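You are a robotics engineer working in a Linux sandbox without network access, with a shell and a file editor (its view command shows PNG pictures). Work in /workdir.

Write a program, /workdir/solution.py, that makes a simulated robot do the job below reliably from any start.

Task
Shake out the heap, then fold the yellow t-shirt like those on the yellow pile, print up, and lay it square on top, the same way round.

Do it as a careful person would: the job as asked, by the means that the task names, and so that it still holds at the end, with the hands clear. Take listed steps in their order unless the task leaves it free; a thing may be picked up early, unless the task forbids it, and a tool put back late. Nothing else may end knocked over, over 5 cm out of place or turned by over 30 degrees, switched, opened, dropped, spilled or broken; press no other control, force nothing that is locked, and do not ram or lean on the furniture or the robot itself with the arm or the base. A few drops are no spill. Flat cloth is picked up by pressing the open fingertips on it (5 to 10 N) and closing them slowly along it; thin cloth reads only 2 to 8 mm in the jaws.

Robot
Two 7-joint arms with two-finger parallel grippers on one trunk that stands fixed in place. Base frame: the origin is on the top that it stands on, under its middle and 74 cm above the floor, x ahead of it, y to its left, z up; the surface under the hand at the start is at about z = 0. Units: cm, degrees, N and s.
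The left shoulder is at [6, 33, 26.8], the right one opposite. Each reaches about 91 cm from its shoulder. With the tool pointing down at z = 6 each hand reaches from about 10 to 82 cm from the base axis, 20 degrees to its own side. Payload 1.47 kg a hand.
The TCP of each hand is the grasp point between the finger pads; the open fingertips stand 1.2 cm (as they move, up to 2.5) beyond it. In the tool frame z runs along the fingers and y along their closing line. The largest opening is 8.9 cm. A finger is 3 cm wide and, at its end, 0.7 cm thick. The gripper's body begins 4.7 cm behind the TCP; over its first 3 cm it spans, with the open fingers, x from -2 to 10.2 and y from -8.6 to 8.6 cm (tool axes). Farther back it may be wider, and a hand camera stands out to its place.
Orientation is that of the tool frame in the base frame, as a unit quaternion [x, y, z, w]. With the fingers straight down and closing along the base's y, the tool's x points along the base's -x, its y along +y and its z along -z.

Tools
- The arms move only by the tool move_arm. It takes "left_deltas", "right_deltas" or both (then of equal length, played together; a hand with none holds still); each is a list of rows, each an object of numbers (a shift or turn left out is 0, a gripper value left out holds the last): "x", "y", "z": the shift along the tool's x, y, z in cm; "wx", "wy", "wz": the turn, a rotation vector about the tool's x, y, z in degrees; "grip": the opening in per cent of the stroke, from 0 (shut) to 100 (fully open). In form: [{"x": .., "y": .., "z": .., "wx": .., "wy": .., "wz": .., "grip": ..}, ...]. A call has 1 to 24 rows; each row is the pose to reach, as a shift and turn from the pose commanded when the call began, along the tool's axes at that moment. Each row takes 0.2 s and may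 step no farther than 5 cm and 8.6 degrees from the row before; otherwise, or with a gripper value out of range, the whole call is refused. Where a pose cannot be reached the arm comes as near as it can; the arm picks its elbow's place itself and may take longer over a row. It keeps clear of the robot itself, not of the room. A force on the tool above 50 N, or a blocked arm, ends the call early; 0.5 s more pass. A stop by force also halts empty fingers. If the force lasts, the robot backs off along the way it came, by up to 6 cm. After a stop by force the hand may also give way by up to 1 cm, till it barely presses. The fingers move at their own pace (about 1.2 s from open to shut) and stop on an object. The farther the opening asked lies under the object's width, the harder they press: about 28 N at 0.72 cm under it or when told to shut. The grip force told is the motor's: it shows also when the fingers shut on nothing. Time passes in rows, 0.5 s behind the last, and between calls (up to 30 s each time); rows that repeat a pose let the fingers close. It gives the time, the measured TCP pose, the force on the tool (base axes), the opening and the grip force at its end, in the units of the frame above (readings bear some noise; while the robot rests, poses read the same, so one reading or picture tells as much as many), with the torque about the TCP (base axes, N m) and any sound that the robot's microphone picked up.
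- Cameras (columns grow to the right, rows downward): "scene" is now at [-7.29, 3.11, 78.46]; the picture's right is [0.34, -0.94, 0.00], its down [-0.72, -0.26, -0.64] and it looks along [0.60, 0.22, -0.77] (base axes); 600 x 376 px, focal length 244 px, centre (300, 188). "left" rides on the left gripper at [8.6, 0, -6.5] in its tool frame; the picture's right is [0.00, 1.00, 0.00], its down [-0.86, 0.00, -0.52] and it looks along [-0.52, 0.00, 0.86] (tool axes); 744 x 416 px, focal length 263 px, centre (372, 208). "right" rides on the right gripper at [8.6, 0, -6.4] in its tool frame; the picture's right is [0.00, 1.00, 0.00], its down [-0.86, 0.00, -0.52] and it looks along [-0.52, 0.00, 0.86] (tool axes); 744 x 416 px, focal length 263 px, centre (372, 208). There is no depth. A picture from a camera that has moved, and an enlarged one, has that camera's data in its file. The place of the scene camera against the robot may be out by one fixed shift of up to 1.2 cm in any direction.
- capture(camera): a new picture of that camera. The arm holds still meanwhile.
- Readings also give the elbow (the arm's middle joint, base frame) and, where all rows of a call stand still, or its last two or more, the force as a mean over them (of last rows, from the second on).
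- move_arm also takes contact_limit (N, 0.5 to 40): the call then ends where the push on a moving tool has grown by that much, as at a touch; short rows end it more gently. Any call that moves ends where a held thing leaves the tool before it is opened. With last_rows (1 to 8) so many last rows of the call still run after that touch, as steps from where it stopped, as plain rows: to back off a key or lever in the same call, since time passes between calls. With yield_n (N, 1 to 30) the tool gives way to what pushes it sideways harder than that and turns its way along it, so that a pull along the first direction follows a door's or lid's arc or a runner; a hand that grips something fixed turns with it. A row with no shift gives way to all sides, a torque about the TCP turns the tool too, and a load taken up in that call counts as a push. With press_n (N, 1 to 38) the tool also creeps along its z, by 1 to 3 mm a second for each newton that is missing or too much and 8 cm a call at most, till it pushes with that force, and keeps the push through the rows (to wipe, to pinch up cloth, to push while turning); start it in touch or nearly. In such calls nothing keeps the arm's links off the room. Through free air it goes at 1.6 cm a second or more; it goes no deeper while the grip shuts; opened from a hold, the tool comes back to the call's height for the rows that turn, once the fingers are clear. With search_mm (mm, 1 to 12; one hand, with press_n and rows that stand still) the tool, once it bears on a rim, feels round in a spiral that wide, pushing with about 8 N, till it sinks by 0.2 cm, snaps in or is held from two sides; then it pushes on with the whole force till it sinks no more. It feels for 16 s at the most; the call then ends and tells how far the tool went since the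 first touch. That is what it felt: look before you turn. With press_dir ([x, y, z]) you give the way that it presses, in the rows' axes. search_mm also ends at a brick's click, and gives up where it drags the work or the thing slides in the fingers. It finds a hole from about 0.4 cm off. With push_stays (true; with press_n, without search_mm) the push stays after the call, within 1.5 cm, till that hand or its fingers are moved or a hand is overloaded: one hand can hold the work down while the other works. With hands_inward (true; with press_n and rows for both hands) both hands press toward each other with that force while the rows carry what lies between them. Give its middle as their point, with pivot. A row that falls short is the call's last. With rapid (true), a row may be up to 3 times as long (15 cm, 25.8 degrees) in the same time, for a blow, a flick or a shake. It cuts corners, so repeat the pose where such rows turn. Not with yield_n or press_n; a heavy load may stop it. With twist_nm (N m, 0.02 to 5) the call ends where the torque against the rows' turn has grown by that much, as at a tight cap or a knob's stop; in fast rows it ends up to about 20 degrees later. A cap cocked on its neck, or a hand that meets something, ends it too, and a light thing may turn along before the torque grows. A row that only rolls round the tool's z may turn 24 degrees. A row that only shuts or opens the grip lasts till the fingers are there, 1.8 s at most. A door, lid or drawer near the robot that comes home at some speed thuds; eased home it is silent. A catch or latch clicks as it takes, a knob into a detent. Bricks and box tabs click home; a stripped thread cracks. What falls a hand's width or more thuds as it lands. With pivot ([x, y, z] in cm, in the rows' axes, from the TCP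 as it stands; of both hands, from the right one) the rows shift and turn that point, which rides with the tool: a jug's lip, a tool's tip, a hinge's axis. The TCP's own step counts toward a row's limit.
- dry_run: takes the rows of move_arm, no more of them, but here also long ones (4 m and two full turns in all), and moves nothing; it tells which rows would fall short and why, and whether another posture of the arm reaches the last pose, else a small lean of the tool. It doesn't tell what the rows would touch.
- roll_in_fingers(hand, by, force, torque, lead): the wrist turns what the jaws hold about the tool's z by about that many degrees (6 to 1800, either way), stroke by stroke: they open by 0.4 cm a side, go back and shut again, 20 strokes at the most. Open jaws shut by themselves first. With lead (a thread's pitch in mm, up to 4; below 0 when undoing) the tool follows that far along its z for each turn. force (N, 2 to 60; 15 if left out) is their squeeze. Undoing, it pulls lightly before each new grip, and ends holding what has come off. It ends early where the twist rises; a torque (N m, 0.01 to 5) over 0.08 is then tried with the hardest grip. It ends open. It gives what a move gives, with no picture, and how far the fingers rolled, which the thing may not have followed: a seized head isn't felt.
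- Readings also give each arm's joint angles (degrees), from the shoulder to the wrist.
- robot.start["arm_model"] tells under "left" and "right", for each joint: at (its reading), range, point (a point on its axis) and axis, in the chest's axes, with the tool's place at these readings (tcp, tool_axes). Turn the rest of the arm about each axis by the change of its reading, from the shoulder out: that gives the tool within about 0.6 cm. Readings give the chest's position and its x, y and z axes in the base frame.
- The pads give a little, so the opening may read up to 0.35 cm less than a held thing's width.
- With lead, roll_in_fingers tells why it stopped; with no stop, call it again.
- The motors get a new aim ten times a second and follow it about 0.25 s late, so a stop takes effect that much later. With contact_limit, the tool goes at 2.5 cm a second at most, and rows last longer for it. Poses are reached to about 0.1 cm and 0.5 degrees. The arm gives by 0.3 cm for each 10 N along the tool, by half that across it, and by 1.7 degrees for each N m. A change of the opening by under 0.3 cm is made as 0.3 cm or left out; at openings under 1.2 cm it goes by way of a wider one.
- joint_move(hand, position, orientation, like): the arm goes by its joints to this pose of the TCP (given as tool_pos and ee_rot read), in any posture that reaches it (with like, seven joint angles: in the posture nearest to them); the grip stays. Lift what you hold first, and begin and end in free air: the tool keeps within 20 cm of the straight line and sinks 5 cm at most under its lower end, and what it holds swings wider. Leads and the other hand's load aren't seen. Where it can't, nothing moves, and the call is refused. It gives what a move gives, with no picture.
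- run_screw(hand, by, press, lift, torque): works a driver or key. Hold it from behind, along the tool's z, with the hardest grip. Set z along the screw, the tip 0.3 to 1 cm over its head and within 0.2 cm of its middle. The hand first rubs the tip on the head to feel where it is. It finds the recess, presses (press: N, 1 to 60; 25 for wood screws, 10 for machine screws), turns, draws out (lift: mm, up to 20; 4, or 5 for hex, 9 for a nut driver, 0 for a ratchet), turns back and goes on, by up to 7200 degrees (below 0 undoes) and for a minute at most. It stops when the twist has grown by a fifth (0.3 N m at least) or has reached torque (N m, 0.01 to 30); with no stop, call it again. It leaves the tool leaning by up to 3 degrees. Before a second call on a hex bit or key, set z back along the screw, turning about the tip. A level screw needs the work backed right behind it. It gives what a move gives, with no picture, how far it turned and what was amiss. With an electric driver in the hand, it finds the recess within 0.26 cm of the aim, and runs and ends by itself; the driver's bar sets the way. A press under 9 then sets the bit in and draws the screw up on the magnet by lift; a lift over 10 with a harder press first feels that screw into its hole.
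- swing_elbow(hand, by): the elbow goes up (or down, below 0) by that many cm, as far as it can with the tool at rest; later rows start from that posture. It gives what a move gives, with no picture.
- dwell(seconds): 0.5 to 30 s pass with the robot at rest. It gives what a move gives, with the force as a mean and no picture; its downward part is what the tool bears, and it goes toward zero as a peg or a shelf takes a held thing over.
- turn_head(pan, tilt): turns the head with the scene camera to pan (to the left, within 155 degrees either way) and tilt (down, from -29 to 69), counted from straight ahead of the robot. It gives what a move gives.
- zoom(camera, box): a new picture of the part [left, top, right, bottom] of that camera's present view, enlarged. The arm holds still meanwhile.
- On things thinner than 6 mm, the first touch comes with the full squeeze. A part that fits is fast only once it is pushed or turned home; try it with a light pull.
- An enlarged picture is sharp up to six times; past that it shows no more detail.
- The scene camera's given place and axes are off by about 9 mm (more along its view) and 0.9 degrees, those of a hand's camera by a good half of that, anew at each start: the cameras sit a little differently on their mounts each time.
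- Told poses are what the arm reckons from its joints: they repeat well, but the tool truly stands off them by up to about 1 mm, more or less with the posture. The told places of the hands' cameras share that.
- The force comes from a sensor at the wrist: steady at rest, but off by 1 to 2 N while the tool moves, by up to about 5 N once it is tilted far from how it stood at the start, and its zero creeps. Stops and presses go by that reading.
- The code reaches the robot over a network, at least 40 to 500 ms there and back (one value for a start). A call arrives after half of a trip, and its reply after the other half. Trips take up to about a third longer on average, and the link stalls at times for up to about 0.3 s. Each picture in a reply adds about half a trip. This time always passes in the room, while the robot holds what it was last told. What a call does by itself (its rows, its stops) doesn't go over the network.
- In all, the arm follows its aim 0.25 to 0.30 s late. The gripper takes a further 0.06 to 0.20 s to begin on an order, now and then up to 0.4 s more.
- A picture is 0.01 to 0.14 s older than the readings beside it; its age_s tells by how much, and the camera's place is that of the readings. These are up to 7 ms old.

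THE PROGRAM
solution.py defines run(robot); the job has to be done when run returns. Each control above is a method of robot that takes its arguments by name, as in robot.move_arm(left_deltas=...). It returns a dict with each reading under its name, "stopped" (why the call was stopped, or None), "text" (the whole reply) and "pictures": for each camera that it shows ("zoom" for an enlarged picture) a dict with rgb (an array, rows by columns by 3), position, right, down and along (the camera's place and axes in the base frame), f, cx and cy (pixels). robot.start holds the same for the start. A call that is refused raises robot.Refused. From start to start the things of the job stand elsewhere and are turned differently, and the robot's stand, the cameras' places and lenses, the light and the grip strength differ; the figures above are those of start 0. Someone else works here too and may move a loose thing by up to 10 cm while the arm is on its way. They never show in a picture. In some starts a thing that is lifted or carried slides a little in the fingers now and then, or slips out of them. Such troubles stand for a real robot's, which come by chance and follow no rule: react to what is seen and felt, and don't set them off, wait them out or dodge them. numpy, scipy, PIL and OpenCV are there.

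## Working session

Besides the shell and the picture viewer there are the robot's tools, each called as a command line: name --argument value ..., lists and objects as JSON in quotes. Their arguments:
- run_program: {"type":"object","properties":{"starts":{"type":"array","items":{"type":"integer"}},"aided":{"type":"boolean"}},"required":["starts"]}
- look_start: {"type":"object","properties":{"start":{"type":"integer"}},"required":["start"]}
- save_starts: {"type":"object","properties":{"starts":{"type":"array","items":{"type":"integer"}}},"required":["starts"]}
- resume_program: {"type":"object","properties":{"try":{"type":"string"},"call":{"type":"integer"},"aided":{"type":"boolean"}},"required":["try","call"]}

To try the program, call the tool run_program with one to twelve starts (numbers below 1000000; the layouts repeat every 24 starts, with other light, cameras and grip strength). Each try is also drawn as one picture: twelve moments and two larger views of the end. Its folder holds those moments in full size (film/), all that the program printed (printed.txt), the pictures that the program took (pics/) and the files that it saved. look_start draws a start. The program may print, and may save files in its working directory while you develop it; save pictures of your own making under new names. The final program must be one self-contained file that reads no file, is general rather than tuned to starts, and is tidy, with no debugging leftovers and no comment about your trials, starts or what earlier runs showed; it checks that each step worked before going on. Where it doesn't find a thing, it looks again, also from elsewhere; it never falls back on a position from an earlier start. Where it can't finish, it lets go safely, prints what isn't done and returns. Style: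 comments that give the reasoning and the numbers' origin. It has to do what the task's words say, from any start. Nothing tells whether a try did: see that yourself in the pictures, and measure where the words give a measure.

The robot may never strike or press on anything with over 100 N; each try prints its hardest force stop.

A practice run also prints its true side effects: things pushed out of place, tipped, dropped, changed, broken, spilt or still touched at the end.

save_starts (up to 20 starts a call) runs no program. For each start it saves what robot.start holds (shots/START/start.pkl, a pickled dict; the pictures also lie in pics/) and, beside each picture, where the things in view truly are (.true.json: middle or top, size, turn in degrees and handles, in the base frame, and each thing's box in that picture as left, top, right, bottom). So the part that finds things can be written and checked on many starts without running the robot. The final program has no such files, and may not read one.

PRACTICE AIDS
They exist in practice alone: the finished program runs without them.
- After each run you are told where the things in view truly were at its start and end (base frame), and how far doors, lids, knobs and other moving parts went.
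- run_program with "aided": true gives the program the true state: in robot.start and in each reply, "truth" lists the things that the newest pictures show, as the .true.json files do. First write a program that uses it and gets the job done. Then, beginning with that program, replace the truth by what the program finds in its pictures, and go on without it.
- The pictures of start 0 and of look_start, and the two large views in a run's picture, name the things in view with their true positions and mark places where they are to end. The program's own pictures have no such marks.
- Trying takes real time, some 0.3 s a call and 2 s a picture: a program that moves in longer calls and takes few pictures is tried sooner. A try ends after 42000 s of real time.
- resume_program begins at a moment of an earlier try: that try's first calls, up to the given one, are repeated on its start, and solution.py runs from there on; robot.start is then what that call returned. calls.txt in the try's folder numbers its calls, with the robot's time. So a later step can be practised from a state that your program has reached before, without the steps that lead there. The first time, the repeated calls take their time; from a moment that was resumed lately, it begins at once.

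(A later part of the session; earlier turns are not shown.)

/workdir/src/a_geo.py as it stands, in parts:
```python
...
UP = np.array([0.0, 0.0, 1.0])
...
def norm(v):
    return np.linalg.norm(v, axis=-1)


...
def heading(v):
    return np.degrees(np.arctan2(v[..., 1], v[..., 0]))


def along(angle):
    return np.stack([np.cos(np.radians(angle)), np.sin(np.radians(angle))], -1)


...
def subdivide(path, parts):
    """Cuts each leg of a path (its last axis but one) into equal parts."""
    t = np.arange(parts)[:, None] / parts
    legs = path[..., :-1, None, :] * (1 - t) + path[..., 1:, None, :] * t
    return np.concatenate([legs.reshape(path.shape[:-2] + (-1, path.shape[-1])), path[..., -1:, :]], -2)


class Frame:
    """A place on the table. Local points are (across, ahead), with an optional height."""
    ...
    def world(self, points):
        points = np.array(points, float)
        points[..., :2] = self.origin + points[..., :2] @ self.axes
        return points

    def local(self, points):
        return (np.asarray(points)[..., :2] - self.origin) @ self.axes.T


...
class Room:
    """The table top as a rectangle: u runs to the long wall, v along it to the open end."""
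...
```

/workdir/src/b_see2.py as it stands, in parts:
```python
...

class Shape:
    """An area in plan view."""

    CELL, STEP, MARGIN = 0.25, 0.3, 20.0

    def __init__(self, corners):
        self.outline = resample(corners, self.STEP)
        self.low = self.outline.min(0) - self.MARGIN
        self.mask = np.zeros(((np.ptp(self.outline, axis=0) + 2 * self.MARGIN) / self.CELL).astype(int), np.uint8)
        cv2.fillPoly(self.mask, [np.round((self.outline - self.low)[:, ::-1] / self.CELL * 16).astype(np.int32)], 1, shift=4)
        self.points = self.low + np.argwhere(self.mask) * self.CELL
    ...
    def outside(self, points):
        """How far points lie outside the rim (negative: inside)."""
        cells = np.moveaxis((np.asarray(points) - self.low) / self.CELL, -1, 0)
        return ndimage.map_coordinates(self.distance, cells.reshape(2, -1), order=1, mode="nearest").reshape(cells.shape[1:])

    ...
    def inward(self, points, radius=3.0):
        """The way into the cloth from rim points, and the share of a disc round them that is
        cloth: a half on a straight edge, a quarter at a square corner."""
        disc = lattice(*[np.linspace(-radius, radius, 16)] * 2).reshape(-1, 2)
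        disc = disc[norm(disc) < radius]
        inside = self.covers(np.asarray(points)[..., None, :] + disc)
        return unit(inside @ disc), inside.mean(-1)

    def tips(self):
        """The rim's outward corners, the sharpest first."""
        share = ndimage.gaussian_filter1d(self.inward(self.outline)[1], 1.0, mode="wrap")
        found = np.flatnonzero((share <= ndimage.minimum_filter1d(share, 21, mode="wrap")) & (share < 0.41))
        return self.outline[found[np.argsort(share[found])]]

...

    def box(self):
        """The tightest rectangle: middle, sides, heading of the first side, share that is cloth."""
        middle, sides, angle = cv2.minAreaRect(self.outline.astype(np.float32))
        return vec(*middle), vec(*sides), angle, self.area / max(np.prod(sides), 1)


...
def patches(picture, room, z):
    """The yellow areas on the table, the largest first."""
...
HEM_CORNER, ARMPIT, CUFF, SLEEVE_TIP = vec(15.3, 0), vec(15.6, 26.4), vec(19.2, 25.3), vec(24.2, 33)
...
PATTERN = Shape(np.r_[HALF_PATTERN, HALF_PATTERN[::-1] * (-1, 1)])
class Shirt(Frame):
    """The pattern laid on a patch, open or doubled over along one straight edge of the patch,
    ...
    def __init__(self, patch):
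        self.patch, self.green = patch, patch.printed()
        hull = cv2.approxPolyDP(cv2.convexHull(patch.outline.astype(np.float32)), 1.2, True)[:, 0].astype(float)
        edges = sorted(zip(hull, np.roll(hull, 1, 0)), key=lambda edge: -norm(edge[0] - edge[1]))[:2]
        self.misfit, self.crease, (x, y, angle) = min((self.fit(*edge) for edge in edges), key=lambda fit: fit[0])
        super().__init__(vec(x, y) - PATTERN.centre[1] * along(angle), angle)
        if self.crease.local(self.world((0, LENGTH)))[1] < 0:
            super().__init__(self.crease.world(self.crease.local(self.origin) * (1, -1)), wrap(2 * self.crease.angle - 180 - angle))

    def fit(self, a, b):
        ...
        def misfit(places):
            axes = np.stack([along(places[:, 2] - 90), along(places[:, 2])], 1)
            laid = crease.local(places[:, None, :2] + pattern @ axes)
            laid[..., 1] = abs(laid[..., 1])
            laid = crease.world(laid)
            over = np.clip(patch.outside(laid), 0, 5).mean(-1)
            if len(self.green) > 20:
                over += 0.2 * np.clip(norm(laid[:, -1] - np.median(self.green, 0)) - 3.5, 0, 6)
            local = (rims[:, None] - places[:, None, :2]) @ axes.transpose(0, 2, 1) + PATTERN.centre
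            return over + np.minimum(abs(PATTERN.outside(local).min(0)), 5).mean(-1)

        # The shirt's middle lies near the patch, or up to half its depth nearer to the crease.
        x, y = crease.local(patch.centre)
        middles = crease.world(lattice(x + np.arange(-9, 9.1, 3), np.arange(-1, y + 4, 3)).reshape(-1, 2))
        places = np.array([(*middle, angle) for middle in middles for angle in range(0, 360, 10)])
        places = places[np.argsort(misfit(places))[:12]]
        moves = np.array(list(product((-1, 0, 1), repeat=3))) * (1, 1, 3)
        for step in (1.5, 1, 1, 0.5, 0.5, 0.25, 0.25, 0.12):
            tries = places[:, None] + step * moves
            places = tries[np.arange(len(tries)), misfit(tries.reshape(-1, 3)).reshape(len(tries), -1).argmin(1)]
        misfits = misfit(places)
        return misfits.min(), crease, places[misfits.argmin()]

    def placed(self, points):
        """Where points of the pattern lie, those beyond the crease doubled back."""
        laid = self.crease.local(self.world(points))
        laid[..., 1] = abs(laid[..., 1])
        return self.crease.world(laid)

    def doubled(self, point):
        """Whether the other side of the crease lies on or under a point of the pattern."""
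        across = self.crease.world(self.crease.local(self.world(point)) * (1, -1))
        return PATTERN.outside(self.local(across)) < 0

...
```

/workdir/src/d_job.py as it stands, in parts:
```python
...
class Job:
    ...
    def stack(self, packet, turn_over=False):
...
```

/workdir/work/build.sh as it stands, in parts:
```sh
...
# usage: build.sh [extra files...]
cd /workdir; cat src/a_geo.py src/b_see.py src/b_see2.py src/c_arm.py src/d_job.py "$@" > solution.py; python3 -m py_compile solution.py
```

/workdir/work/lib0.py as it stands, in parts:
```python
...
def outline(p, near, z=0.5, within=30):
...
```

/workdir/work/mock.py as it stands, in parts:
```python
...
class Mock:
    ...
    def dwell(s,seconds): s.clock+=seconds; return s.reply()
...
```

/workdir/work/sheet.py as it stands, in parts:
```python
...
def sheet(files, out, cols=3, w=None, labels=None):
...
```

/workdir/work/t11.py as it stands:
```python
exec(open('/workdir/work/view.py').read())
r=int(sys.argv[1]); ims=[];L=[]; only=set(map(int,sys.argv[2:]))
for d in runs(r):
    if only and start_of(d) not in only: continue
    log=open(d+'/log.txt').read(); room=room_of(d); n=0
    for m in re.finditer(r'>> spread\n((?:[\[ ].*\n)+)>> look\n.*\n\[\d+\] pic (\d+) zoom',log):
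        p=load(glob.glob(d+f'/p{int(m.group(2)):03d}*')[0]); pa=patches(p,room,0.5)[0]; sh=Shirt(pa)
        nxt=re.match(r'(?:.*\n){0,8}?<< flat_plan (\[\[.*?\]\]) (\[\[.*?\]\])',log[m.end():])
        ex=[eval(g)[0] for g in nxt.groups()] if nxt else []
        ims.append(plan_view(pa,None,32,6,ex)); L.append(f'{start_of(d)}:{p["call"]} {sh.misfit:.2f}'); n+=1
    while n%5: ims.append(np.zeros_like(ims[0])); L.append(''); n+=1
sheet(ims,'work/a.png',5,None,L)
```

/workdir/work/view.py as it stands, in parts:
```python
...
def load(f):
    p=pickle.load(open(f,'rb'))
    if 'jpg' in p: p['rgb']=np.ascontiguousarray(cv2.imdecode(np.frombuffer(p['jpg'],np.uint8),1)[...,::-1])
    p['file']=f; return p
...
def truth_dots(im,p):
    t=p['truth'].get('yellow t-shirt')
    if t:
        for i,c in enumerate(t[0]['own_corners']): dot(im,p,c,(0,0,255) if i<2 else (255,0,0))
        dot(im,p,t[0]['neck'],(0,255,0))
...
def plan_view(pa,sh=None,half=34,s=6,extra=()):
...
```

View /workdir/work/a.png

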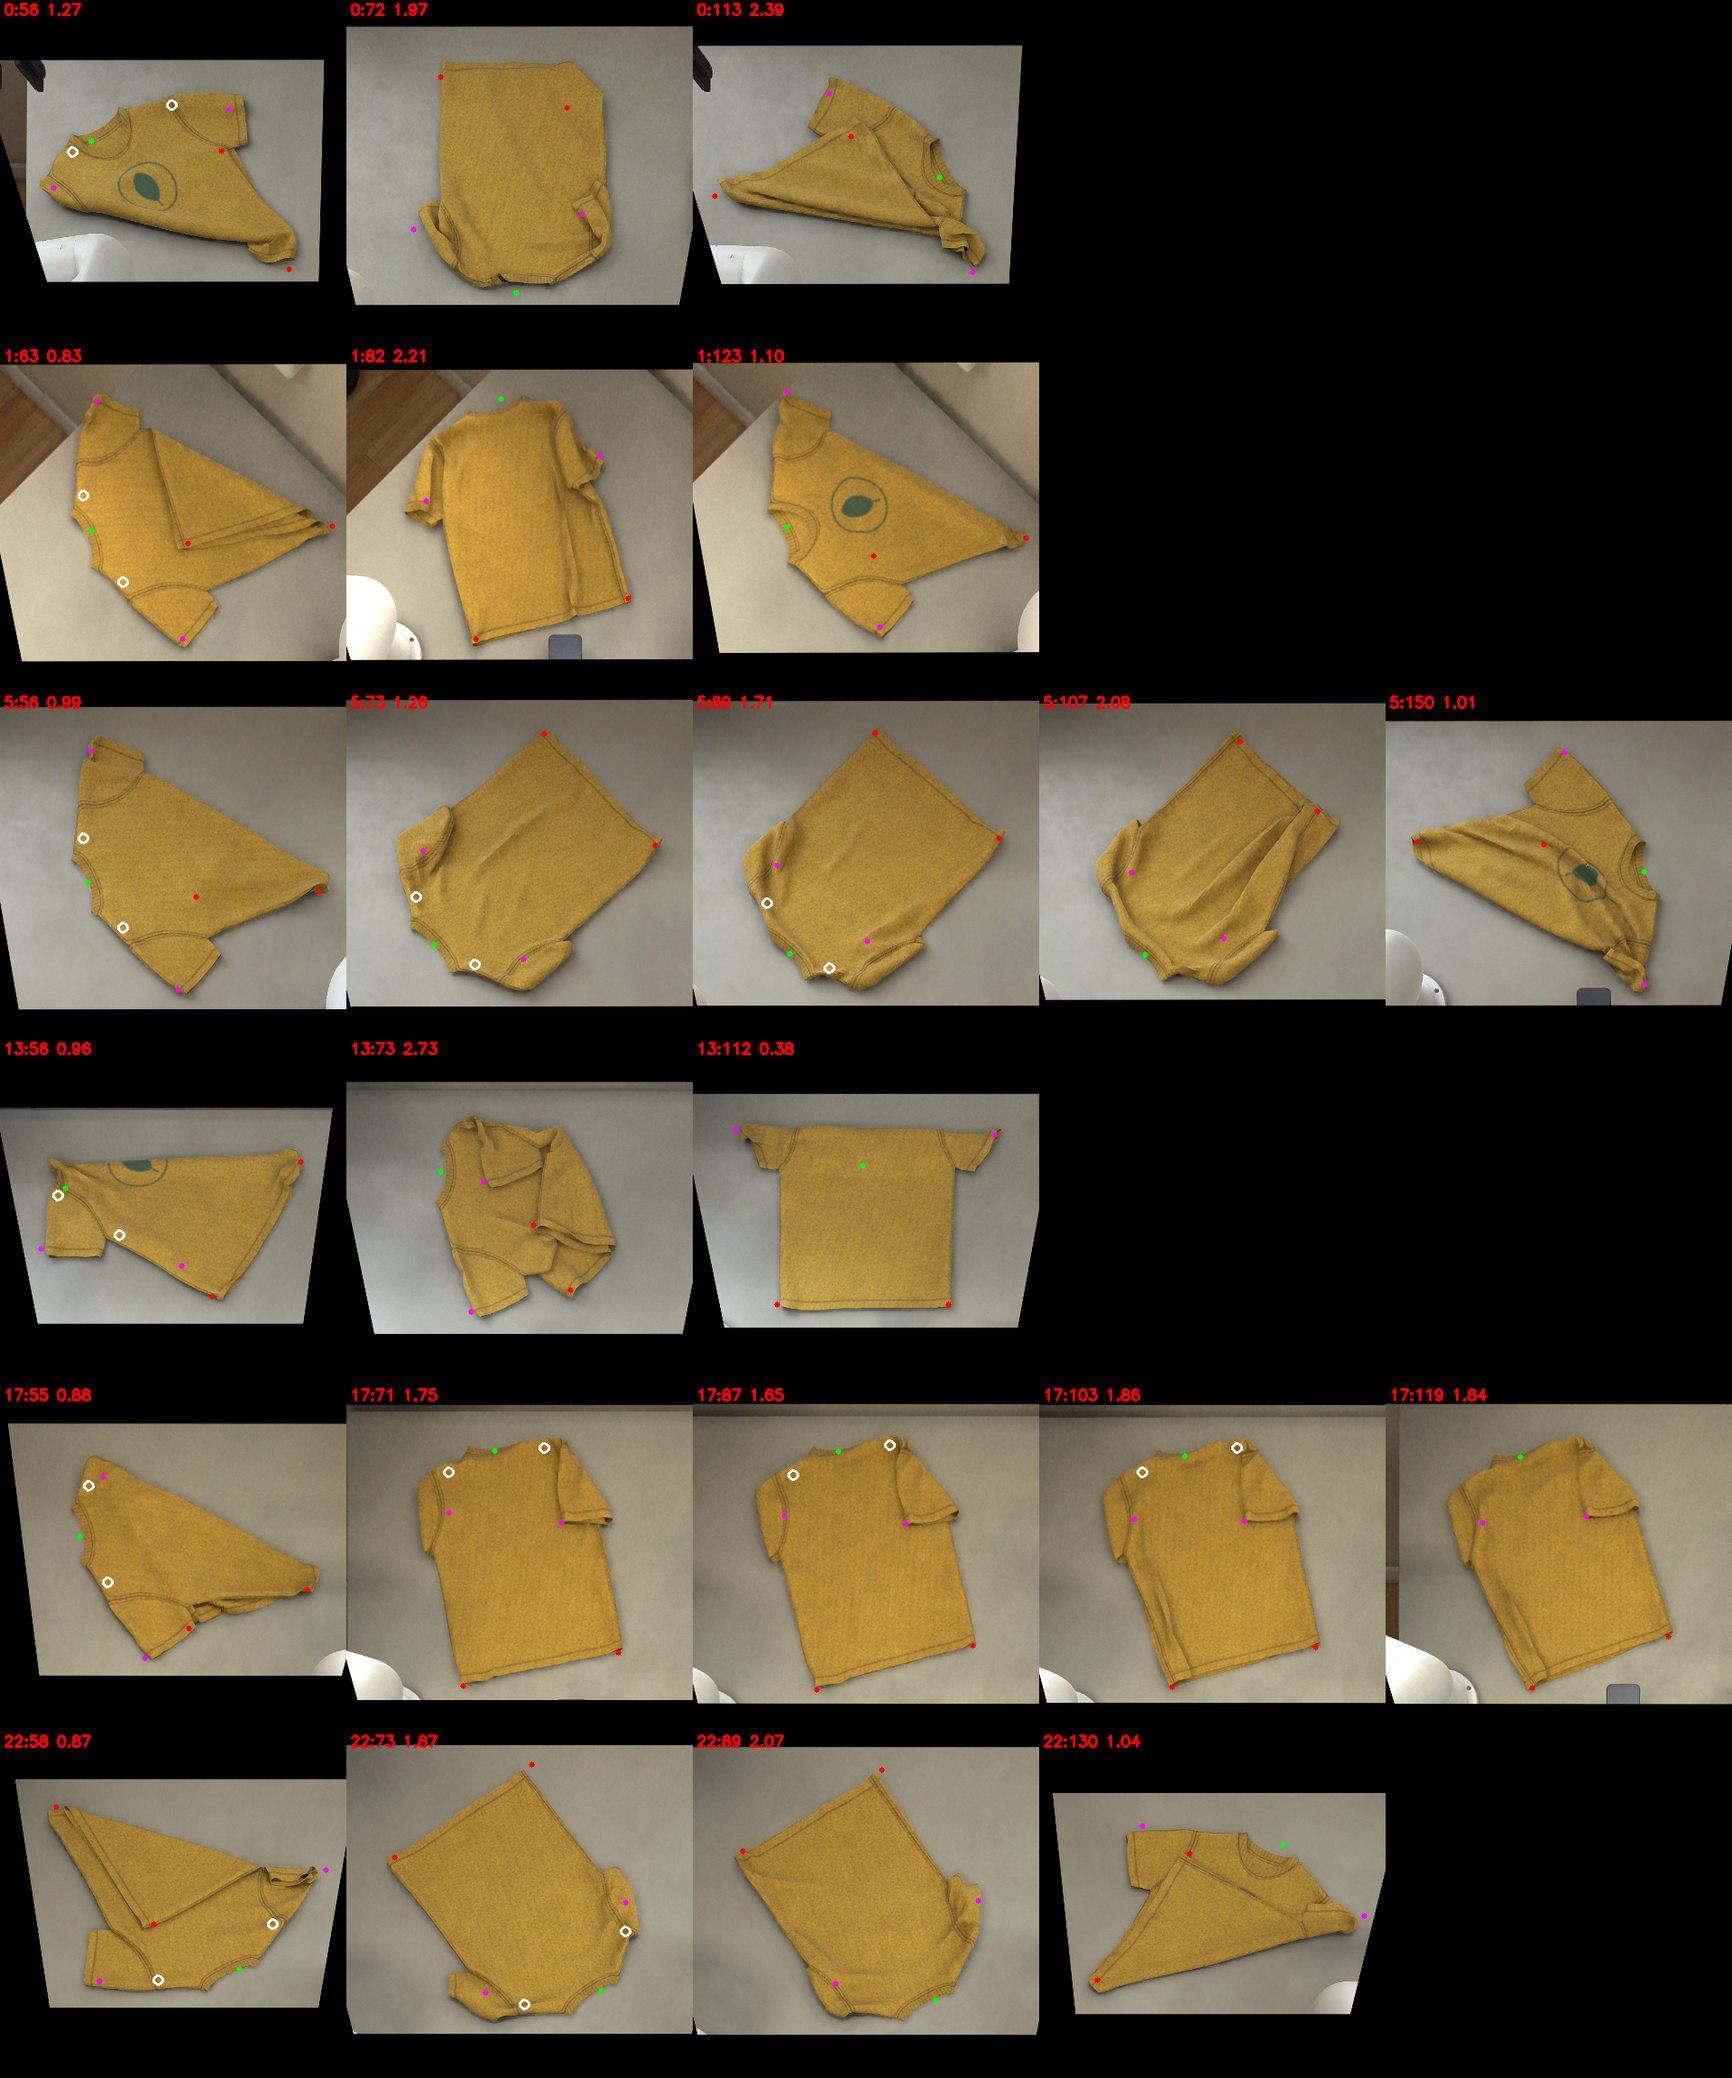

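```bash
cd /workdir; python3 work/t11.py 11 3 4 8 12 15; for s in 0 13 17 12 15 8 3; do echo == $s; grep -B3 "SHIRT" runs/011_start$s/log.txt | grep "zoom\|SHIRT" | sed 's/.*\] \([0-9.]* [0-9.]*\)$/open,top \1/' | cut -c1-170; done
```

```text
== 0
open,top 0.6 2.7
   SHIRT [10.7, 12.5] 33.0 misfit 1.2 strays [24.299999237060547, 9.600000381469727] print True grips [12.5, 40.3] [-8.0, 42.1] ready False
open,top 0.8 3.5
   SHIRT [62.7, 2.4] 183.8 misfit 2.0 strays [6.400000095367432, 10.199999809265137] print False grips [12.5, 40.3] [-11.0, 40.9] ready False
== 13
open,top 0.6 3.0
   SHIRT [62.6, -13.7] 121.1 misfit 1.0 strays [21.200000762939453, 19.299999237060547] print True grips [14.0, 39.7] [-12.5, 40.3] ready False
open,top 0.6 3.7
   SHIRT [43.4, -25.3] 111.1 misfit 2.7 strays [16.100000381469727, 10.399999618530273] print False grips [12.5, 40.3] [-14.0, 39.7] ready False
== 17
open,top 0.6 2.9
   SHIRT [46.9, -32.5] 98.1 misfit 0.9 strays [22.5, 11.100000381469727] print False grips [9.5, 41.5] [-9.5, 41.5] ready False
open,top 0.8 3.1
   SHIRT [15.8, 4.7] 12.5 misfit 1.7 strays [2.0, 7.900000095367432] print False grips [9.5, 41.5] [-9.5, 41.5] ready False
open,top 0.8 3.3
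   SHIRT [17.2, -2.2] 15.1 misfit 1.7 strays [3.5, 8.0] print False grips [9.5, 41.5] [-9.5, 41.5] ready False
open,top 0.8 2.7
   SHIRT [16.6, 0.6] 13.8 misfit 1.9 strays [3.700000047683716, 8.199999809265137] print False grips [9.5, 41.5] [-9.5, 41.5] ready False
== 12
open,top 0.6 2.9
   SHIRT [11.6, 38.4] 294.5 misfit 0.7 strays [24.700000762939453, 11.800000190734863] print True grips [12.5, 40.3] [-12.5, 40.3] ready False
open,top 0.8 4.9
   SHIRT [7.8, 57.9] -59.6 misfit 1.2 strays [35.900001525878906, 22.5] print False grips [18.5, 36.7] [-18.5, 36.7] ready False
open,top 0.7 3.3
   SHIRT [78.8, 38.2] -151.7 misfit 2.2 strays [36.599998474121094, 23.200000762939453] print False grips [20.0, 35.8] [-17.0, 37.7] ready False
== 15
open,top 0.6 3.1
   SHIRT [54.5, -29.9] 120.9 misfit 1.8 strays [23.5, 5.0] print False grips [11.0, 40.9] [-11.0, 40.9] ready False
open,top 0.5 4.3
   SHIRT [21.7, -3.4] 44.7 misfit 3.1 strays [23.299999237060547, 5.900000095367432] print False grips [18.5, 36.7] [-11.0, 40.9] ready False
== 8
open,top 0.6 2.6
   SHIRT [17.1, 35.1] 311.4 misfit 1.2 strays [21.600000381469727, 4.400000095367432] print True grips [12.5, 40.3] [-12.5, 40.3] ready False
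open,top 0.8 4.1
   SHIRT [-11.1, -18.7] 21.5 misfit 1.4 strays [37.599998474121094, 24.899999618530273] print False grips [15.5, 38.7] [-21.5, 34.8] ready False
open,top 0.8 3.9
   SHIRT [47.3, -38.1] 95.9 misfit 2.4 strays [30.799999237060547, 24.399999618530273] print False grips [17.0, 37.7] [-20.0, 35.8] ready False
== 3
open,top 0.6 2.4
   SHIRT [50.9, -32.6] 86.5 misfit 1.0 strays [27.299999237060547, 20.799999237060547] print True grips [12.5, 40.3] [-14.0, 39.7] ready False
open,top 0.5 4.4
   SHIRT [8.0, 15.2] 336.0 misfit 2.4 strays [21.600000381469727, 9.600000381469727] print False grips [12.5, 40.3] [-11.0, 40.9] ready False
```

View /workdir/work/a.png

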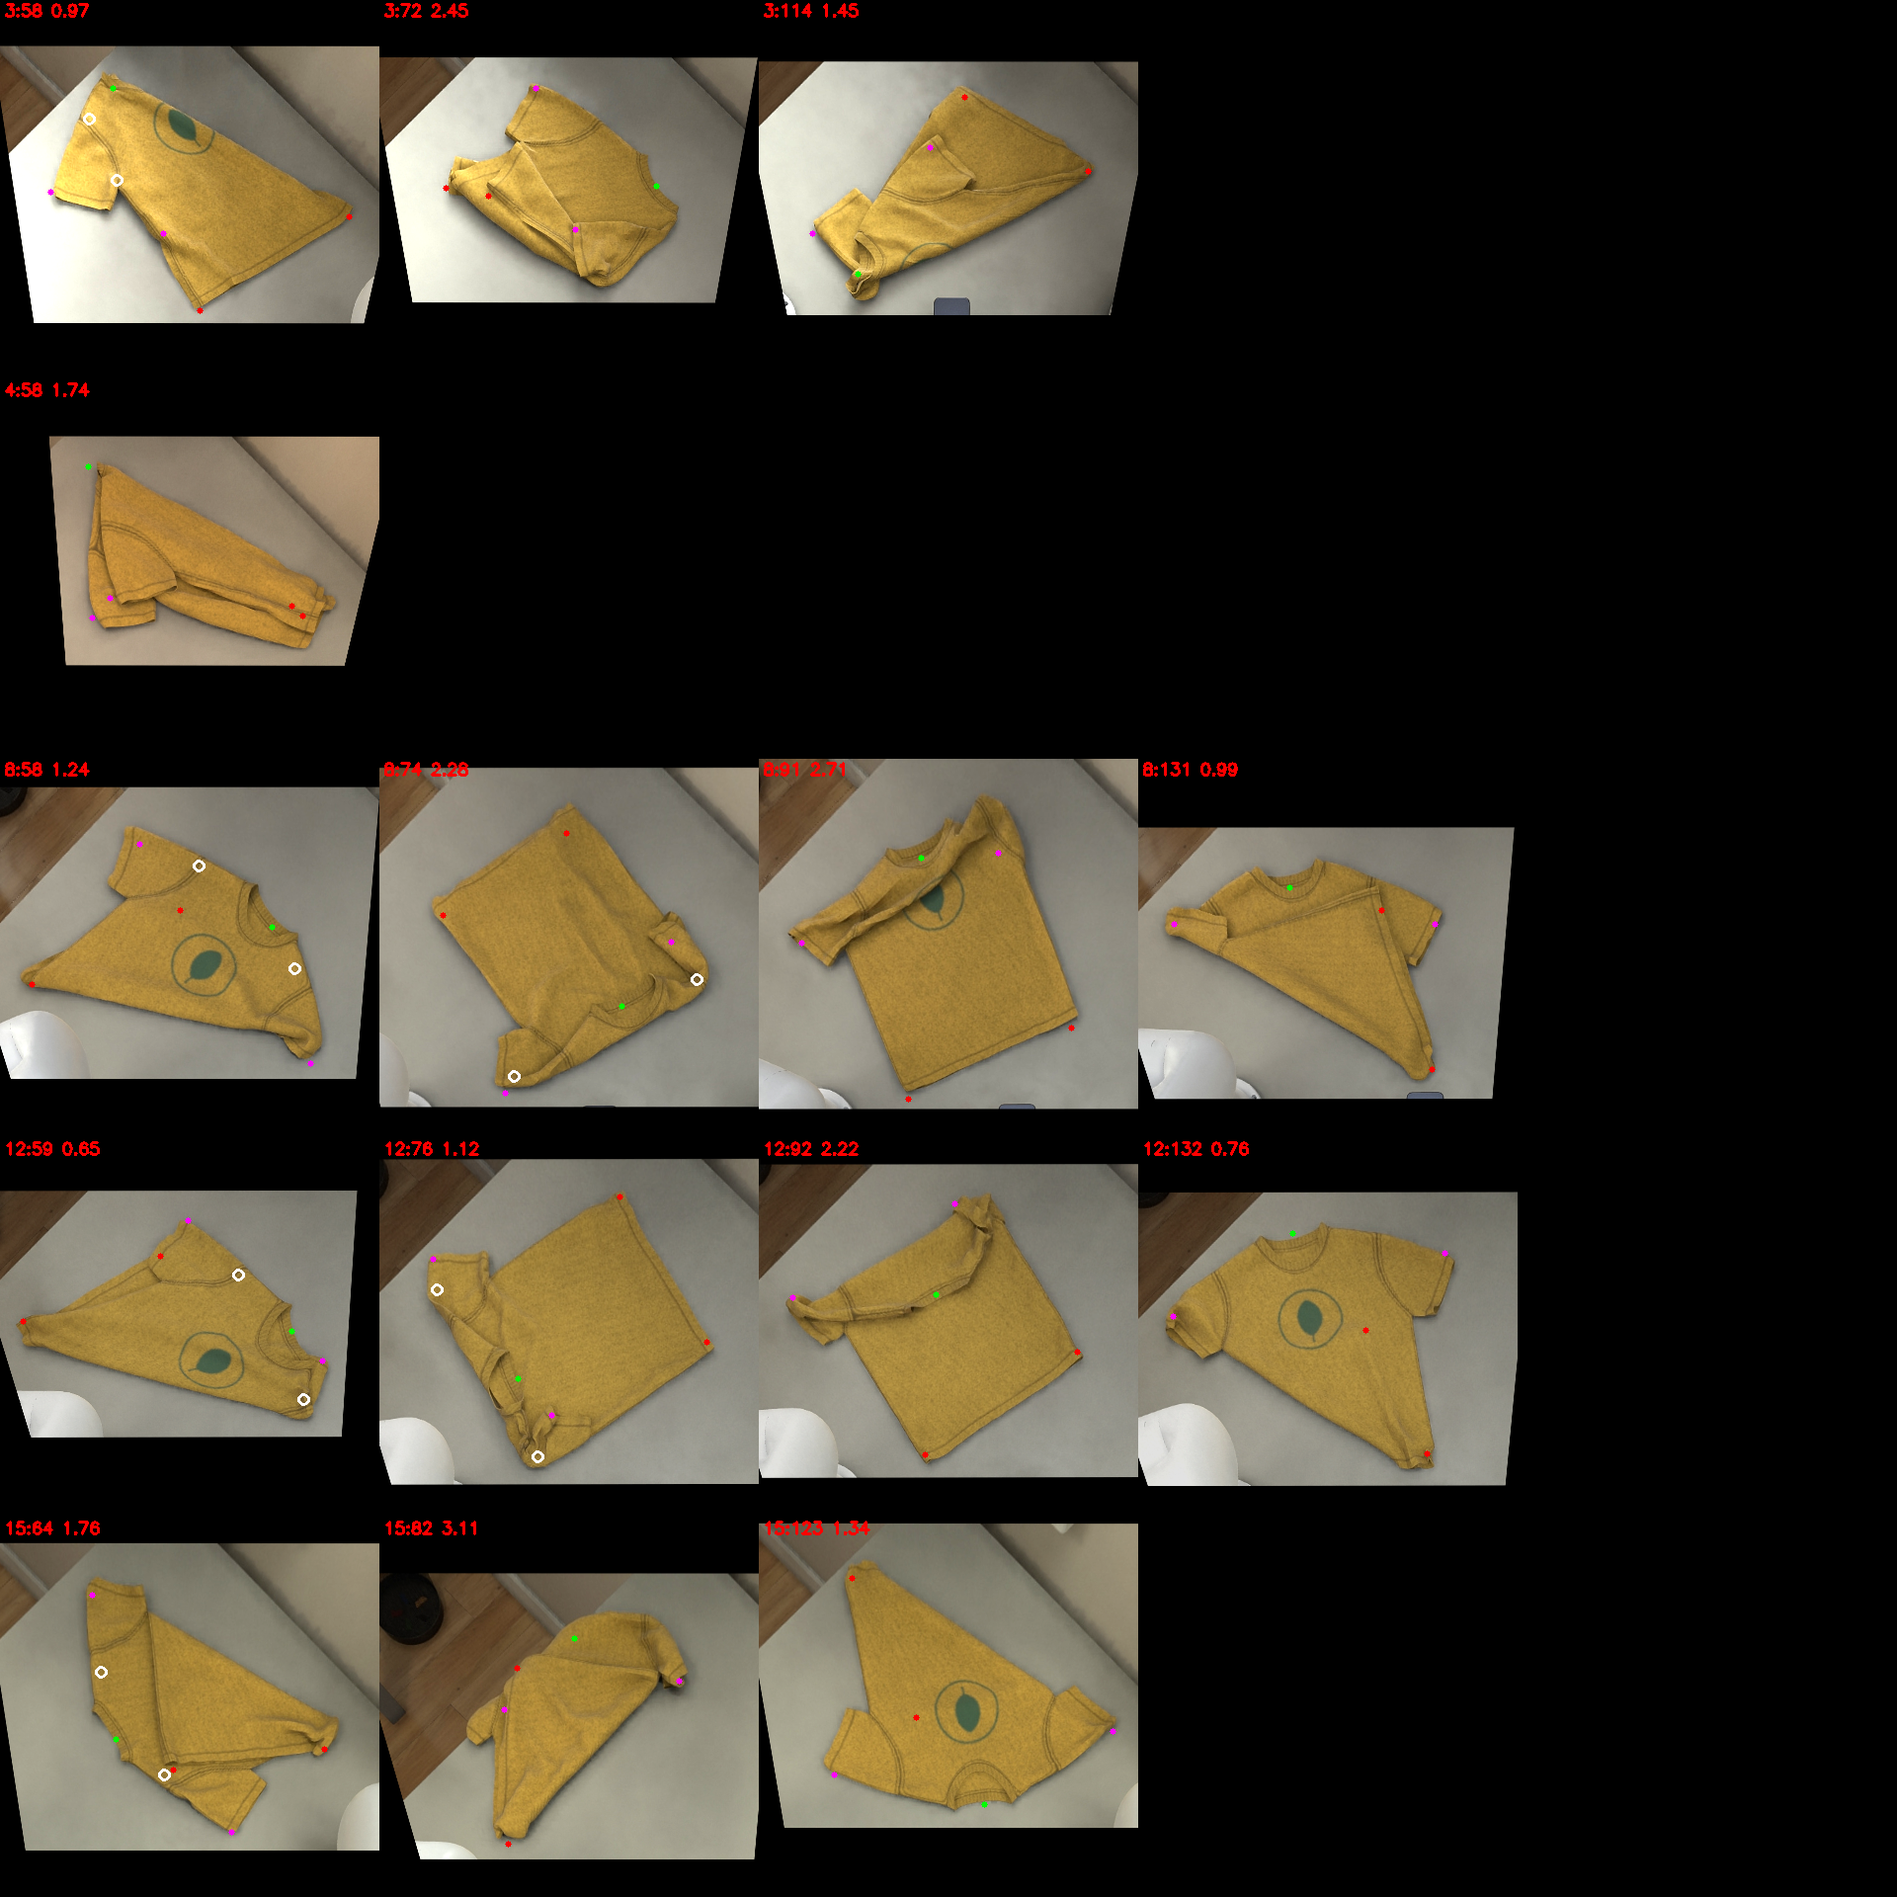

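```bash
cd /workdir; cat work/t14.py | head -30; python3 - <<'E'
exec(open('/workdir/work/view.py').read())
S=pickle.load(open('work/states.pkl','rb')); print(len(S), type(S[0]), S[0] if not isinstance(S[0],(tuple,list)) else [type(x) for x in S[0]])
E
```

```text
exec(open('/workdir/work/view.py').read())
S=[]
for r in (10,11):
  for d in runs(r):
    log=open(d+'/log.txt').read(); room=room_of(d)
    for m in re.finditer(r'>> spread\n((?:[\[ ].*\n)+)>> look\n.*\n\[\d+\] pic (\d+) zoom',log):
        p=load(glob.glob(d+f'/p{int(m.group(2)):03d}*')[0]); S.append((f'{r}/{start_of(d)}:{p["call"]}',p['file'],(room.angle,room.low,room.high)))
pickle.dump(S,open('work/states.pkl','wb')); print(len(S))
45 <class 'tuple'> [<class 'str'>, <class 'str'>, <class 'tuple'>]
```

```bash
cd /workdir; python3 - <<'E'
exec(open('/workdir/work/view.py').read())
S=pickle.load(open('work/states.pkl','rb')); ims=[];L=[]
for n,f,r in S:
    if n.startswith('10/'):
        p=load(f); pa=patches(p,Room(*r),0.5)[0]; ims.append(plan_view(pa,None,32,5)); L.append(n)
sheet(ims,'work/a.png',4,None,L)
E
```

```text
(no output)
```

View /workdir/work/a.png

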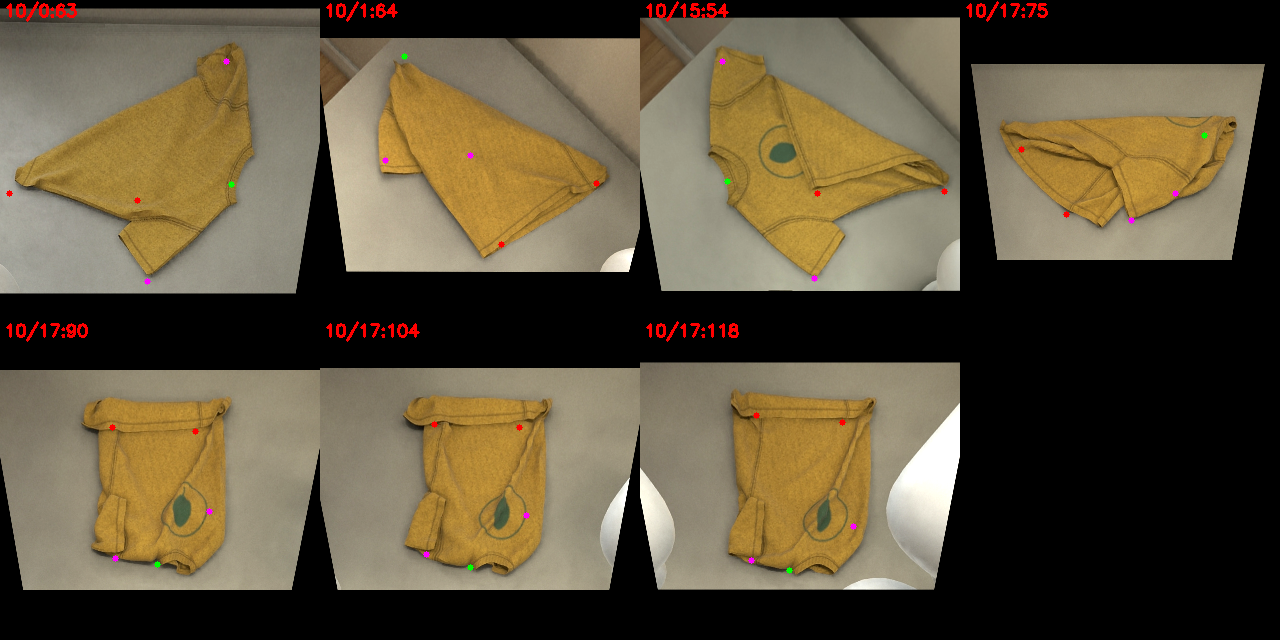

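```bash
cd /workdir; cat > solution.py <<'E'
import time
def run(robot):
    a = time.time(); robot.dwell(seconds=2.0); print(round(a % 10000), round(time.time() % 10000))
E
head -5 runs/011_start0/calls.txt | cut -c1-150
```

```text
1 3.7 s move_arm
2 3.9 s capture
3 4.3 s capture
4 7.2 s turn_head
5 7.4 s capture
```

resume_program --try "011_start0" --call 1

```text
start 0: the program ran to its end; ended at 7 s after 1 calls; force stops 0; side effects: none; picture: runs/012_start0/film.png
truly, at the start (base frame, cm): yellow t-shirt middle [51.2, 29.5, 2.2], its own corners (two of the hem, then the upper outer ends) [[47.6, 25.3, 0.3], [51.3, 30.2, 0.2], [56.8, 25.3, 0.1], [42.4, 38.1, 0.2]], the middle of its top edge [53.9, 34.7, 0.2], 22% lying open
truly, at the end (base frame, cm): yellow t-shirt middle [51.2, 29.5, 2.2], its own corners (two of the hem, then the upper outer ends) [[47.6, 25.3, 0.3], [51.3, 30.2, 0.2], [56.8, 25.3, 0.1], [42.4, 38.1, 0.2]], the middle of its top edge [53.9, 34.7, 0.2], 22% lying open; folded yellow t-shirt middle [34.1, -38.3, 3.1], turned -89.0 degrees; folded yellow t-shirt middle [34.9, -38.7, 1.0], turned -91.0 degrees
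2467 2472
```

resume_program --try "011_start5" --call 1

```text
start 5: the program ran to its end; ended at 6 s after 1 calls; force stops 0; side effects: none; picture: runs/013_start5/film.png
truly, at the start (base frame, cm): yellow t-shirt middle [45.8, 15.9, 2.2], its own corners (two of the hem, then the upper outer ends) [[40.5, 14.0, 0.3], [46.2, 16.4, 0.2], [48.5, 9.4, 0.1], [42.5, 27.7, 0.2]], the middle of its top edge [50.7, 18.9, 0.2], 22% lying open
truly, at the end (base frame, cm): yellow t-shirt middle [45.8, 15.9, 2.2], its own corners (two of the hem, then the upper outer ends) [[40.5, 14.0, 0.3], [46.2, 16.4, 0.2], [48.5, 9.4, 0.1], [42.5, 27.7, 0.2]], the middle of its top edge [50.7, 18.9, 0.2], 22% lying open; folded yellow t-shirt middle [32.6, -60.4, 3.1], turned -74.0 degrees; folded yellow t-shirt middle [33.5, -60.3, 1.0], turned -75.0 degrees
2516 2520
```

```bash
cd /workdir
python3 - <<'E'
import re
s=open('src/b_see2.py').read()
s=s.replace('''class Shape:
    """An area in plan view."""
''','''NUDGES = np.array(list(product((0, -1, 1), repeat=3))) * (1, 1, 3)


def laid_out(places, points):
    """Local points in each of many frames, given as (x, y, angle)."""
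    return places[:, None, :2] + points @ np.stack([along(places[:, 2] - 90), along(places[:, 2])], 1)


def best_place(misfit, places):
    """Improves guesses of (x, y, angle) in ever smaller steps; gives the best with its misfit."""
    for step in (1.5, 1.5, 1, 1, 0.5, 0.5, 0.25, 0.25, 0.12):
        tries = places[:, None] + step * NUDGES
        places = tries[np.arange(len(tries)), misfit(tries.reshape(-1, 3)).reshape(len(tries), -1).argmin(1)]
    misfits = misfit(places)
    return misfits.min(), places[misfits.argmin()]


class Shape:
    """An area in plan view."""
''')
s=s.replace('''    def box(self):
''','''    def settle(self, frames, points):
        """From the best of some guesses, the frame that puts its local points on the rim."""
        places = np.array([(*frame.origin, frame.angle) for frame in frames])
        _, place = best_place(lambda tries: np.minimum(abs(self.outside(laid_out(tries, points))), 2).mean(-1), places)
        return Frame(place[:2], place[2])

    def rim_from(self, frame, start, way):
        """The last cloth on the way out from a point, all in a frame."""
        ray = start + np.arange(0, 30, 0.1)[:, None] * way
        return ray[np.flatnonzero(np.r_[True, self.outside(frame.world(ray[1:])) < 0])[-1]]

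    def box(self):
''')
s=s.replace('''            axes = np.stack([along(places[:, 2] - 90), along(places[:, 2])], 1)
            laid = crease.local(places[:, None, :2] + pattern @ axes)
''','''            axes = np.stack([along(places[:, 2] - 90), along(places[:, 2])], 1)
            laid = crease.local(laid_out(places, pattern))
''')
a=s.index("        places = places[np.argsort(misfit(places))[:12]]"); b=s.index("    def placed(self")
s=s[:a]+'''        return *best_place(misfit, places[np.argsort(misfit(places))[:12]]), crease

'''+s[b:]
s=s.replace("self.misfit, self.crease, (x, y, angle) = min(","self.misfit, (x, y, angle), self.crease = min(")
a=s.index("    def doubled(self")
s=s[:a]+'''    def free_corner(self, point):
        """Where a corner of the pattern can be pinched with no other part on or under it, or None."""
        place = self.crease.local(self.world(point))
        beneath = self.local(self.crease.world(place * (1, -1)))
        rim = self.patch.outline[norm(self.patch.outline - self.placed(point)) < 5]
        if len(rim) and (abs(place[1]) < 5 or PATTERN.outside(beneath) > 1.5):
            shares = self.patch.inward(rim)[1]
            if shares.min() < 0.42:
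                return rim[np.argmin(shares + norm(rim - self.placed(point)) / 60)]
        return None


def lower_body(left=-HEM_CORNER[0], right=HEM_CORNER[0]):
    """Points along the hem and 20 cm of each side, which is short of the sleeves."""
    return subdivide(np.array([(left, 20), (left, 0), (right, 0), (right, 20)]), 15)


def find_body(patch):
    """The shirt's frame, if its hem lies straight between two square corners; otherwise None."""
    frames = [Frame((a + b) / 2, heading(b - a) + 90) for a, b in permutations(patch.tips(), 2)
              if abs(norm(a - b) - 2 * HEM_CORNER[0]) < 5]
    frames = [frame for frame in frames if frame.local(patch.centre)[1] > 12]
    if not frames:
        return None
    body = patch.settle(frames, lower_body())
    body.stray = abs(patch.outside(body.world(lower_body()))).max()
    return body


def strays(patch, body):
    """How far the rim strays from the open pattern: on the body, and on the sleeves."""
    own, seen = PATTERN.outline, body.local(patch.outline)
    points = np.r_[own, seen]
    gaps = abs(np.r_[patch.outside(body.world(own)), PATTERN.outside(seen)])
    sleeve = (abs(points[:, 0]) > 11) & (points[:, 1] > 20)
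    return gaps[~sleeve].max(), gaps[sleeve].max()
'''
open('src/b_see2.py','w').write(s)
E
cat > work/t17.py <<'E'
exec(open('/workdir/work/view.py').read())
S=pickle.load(open('work/states.pkl','rb'))
for n,f,r in S:
    p=load(f); pa=patches(p,Room(*r),0.5)[0]; b=find_body(pa); sh=Shirt(pa); t=p['truth']['yellow t-shirt'][0]; C=np.array(t['own_corners'])[:,:2]
    out=[]
    for P in (HEM_CORNER,HEM_CORNER*(-1,1),SLEEVE_TIP,SLEEVE_TIP*(-1,1)):
        c=sh.free_corner(P); out.append('   -  ' if c is None else f'{"hhss"[np.argmin(norm(C-c))]}{norm(C-c).min():4.1f} ')
    print(f'{n:10s} open {t["lies_open"]:.2f} area {pa.area:5.0f} mis {sh.misfit:.2f}',*out,'' if b is None else f'body {b.stray:.1f} err {norm(b.origin-C[:2].mean(0)):.1f} strays {np.round(strays(pa,b),1)}')
E
python3 work/t17.py
```

```text
10/0:63    open 0.71 area  1067 mis 0.79 h 2.9     -   s 1.6  s 4.0  body 5.1 err 6.6 strays [ 9.5 14.2]
10/1:64    open 0.62 area   910 mis 1.07 h 4.4  h 2.7     -      -   body 8.0 err 1.6 strays [15.  22.2]
10/15:54   open 0.70 area  1080 mis 0.93    -   h 2.9  s 2.9  s 0.7  body 4.3 err 6.5 strays [ 9.6 14.5]
10/17:75   open 0.47 area   727 mis 2.93    -      -      -      -   
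10/17:90   open 0.55 area   832 mis 3.19    -      -      -      -   body 3.0 err 14.7 strays [18.3 15.6]
10/17:104  open 0.55 area   844 mis 3.05    -   s 4.5     -      -   body 6.7 err 5.9 strays [10.5 12.5]
10/17:118  open 0.60 area   911 mis 2.96    -      -      -   h 7.4  body 4.4 err 4.5 strays [ 9.7 12. ]
11/0:56    open 0.57 area   848 mis 1.27 h 2.0     -   s 3.3  s 9.8  body 7.5 err 7.0 strays [12.8 20.4]
11/0:72    open 0.80 area  1224 mis 1.97 h 3.0  h 8.4     -      -   body 4.1 err 6.4 strays [4.  7.9]
11/0:113   open 0.50 area   749 mis 2.39    -   h 3.2  s 4.6  s 3.0  body 8.9 err 5.9 strays [14.8 23. ]
11/1:63    open 0.74 area  1111 mis 0.83    -   h 1.4  s 1.1  s 1.4  body 3.7 err 10.7 strays [ 8.5 13. ]
11/1:82    open 0.83 area  1240 mis 2.21 h 0.5  h 1.1     -   s 4.0  body 0.7 err 1.0 strays [2.3 9.2]
11/1:123   open 0.69 area  1008 mis 1.10    -   h 0.6  s 0.5  s 1.9  body 3.8 err 7.4 strays [ 9.5 13.8]
11/3:58    open 0.63 area   934 mis 0.97 h 1.1  h 1.7  s 1.0     -   body 8.8 err 0.3 strays [15.1 22.5]
11/3:72    open 0.51 area   729 mis 2.45    -   s 1.2  s17.6     -   
11/3:114   open 0.54 area   765 mis 1.45    -      -      -      -   body 10.4 err 1.8 strays [17.6 24.3]
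11/4:58    open 0.47 area   707 mis 1.74    -      -      -      -   body 11.7 err 37.1 strays [18.4 25.4]
11/5:56    open 0.72 area  1126 mis 0.99    -   h 1.5  s 2.9  s 1.5  body 4.2 err 8.1 strays [ 8.6 13.7]
11/5:73    open 0.87 area  1365 mis 1.26 h 1.1  h 1.4     -      -   body 1.3 err 0.8 strays [1.5 6.5]
11/5:89    open 0.84 area  1325 mis 1.71 h 0.9  h 1.5     -      -   body 1.2 err 0.7 strays [2.5 7.7]
11/5:107   open 0.76 area  1182 mis 2.08 h 2.1  h 4.4     -      -   body 4.5 err 36.5 strays [12.4 14.9]
11/5:150   open 0.64 area   971 mis 1.01    -   h 1.4  s 1.6  s 1.7  body 4.1 err 8.9 strays [11. 17.]
11/8:58    open 0.63 area   982 mis 1.24    -   h 2.4  s 1.3  s 3.6  body 4.5 err 7.6 strays [10.1 16.7]
11/8:74    open 0.76 area  1209 mis 2.28 h 2.8     -   s 2.2     -   body 1.3 err 3.6 strays [7.  7.3]
11/8:91    open 0.81 area  1288 mis 2.71 h 2.2  h 1.6     -   s 2.6  body 2.4 err 1.3 strays [6.4 6.1]
11/8:131   open 0.57 area   882 mis 0.99 h 0.6     -   s 2.4  s 2.7  body 7.1 err 0.6 strays [10.6 17.5]
11/12:59   open 0.57 area   880 mis 0.65    -   h 1.3  s 0.7  s 1.3  body 7.9 err 5.7 strays [14.3 21.9]
11/12:76   open 0.79 area  1243 mis 1.12 h 1.2  h 0.6     -   s 0.5  body 1.5 err 0.7 strays [7.1 6.8]
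11/12:92   open 0.70 area  1113 mis 2.22 h 1.2  h 1.1  s 1.3     -   body 1.7 err 1.6 strays [11.3  7.9]
11/12:132  open 0.74 area  1156 mis 0.76 h 2.3     -   s 1.8  s 1.1  body 4.7 err 9.7 strays [ 8.8 13.7]
11/13:56   open 0.59 area   864 mis 0.96 h 1.3  h 2.6  s 1.7     -   body 8.9 err 2.2 strays [17.1 21.5]
11/13:73   open 0.57 area   850 mis 2.73    -      -   s12.5     -   body 2.7 err 5.0 strays [11.9 15.7]
11/13:112  open 0.79 area  1155 mis 0.38 h 1.0  h 0.3  s 1.3  s 1.4  body 1.3 err 1.3 strays [10.7  8. ]
11/15:64   open 0.60 area   914 mis 1.76    -   h 1.6  s 2.9  s 0.3  body 6.6 err 5.9 strays [ 9.9 14.1]
11/15:82   open 0.49 area   701 mis 3.11    -   s 7.5     -      -   
11/15:123  open 0.71 area  1108 mis 1.34 h 2.1     -   s 2.6  s 1.9  body 6.5 err 6.2 strays [11.9 15.9]
11/17:55   open 0.57 area   869 mis 0.88    -   h 0.8  s 8.2  s 1.5  body 5.1 err 27.0 strays [18.7 18.9]
11/17:71   open 0.84 area  1291 mis 1.74 h 0.9  h 0.7     -      -   body 0.6 err 0.5 strays [2.2 8. ]
11/17:87   open 0.85 area  1314 mis 1.65 h 0.8  h 0.7     -      -   body 0.9 err 0.4 strays [2.1 8.1]
11/17:103  open 0.82 area  1273 mis 1.86 h 1.2  h 0.7     -      -   body 1.1 err 0.5 strays [2.5 8.6]
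11/17:119  open 0.82 area  1258 mis 1.84 h 1.1  h 1.2     -      -   body 0.9 err 0.2 strays [2.6 8.5]
11/22:58   open 0.70 area  1006 mis 0.87 h 1.9     -   s 2.7  s 2.0  body 4.3 err 7.9 strays [ 9.7 15.6]
11/22:73   open 0.89 area  1282 mis 1.87 h 1.6  h 2.3     -      -   body 1.0 err 1.8 strays [3.7 6.3]
11/22:89   open 0.86 area  1229 mis 2.07    -      -   s17.6  h 2.1  body 0.5 err 1.3 strays [4.7 8.3]
11/22:130  open 0.60 area   848 mis 1.04    -   h 1.7  s 1.7  s 3.3  body 6.9 err 4.4 strays [12.9 19.9]
```

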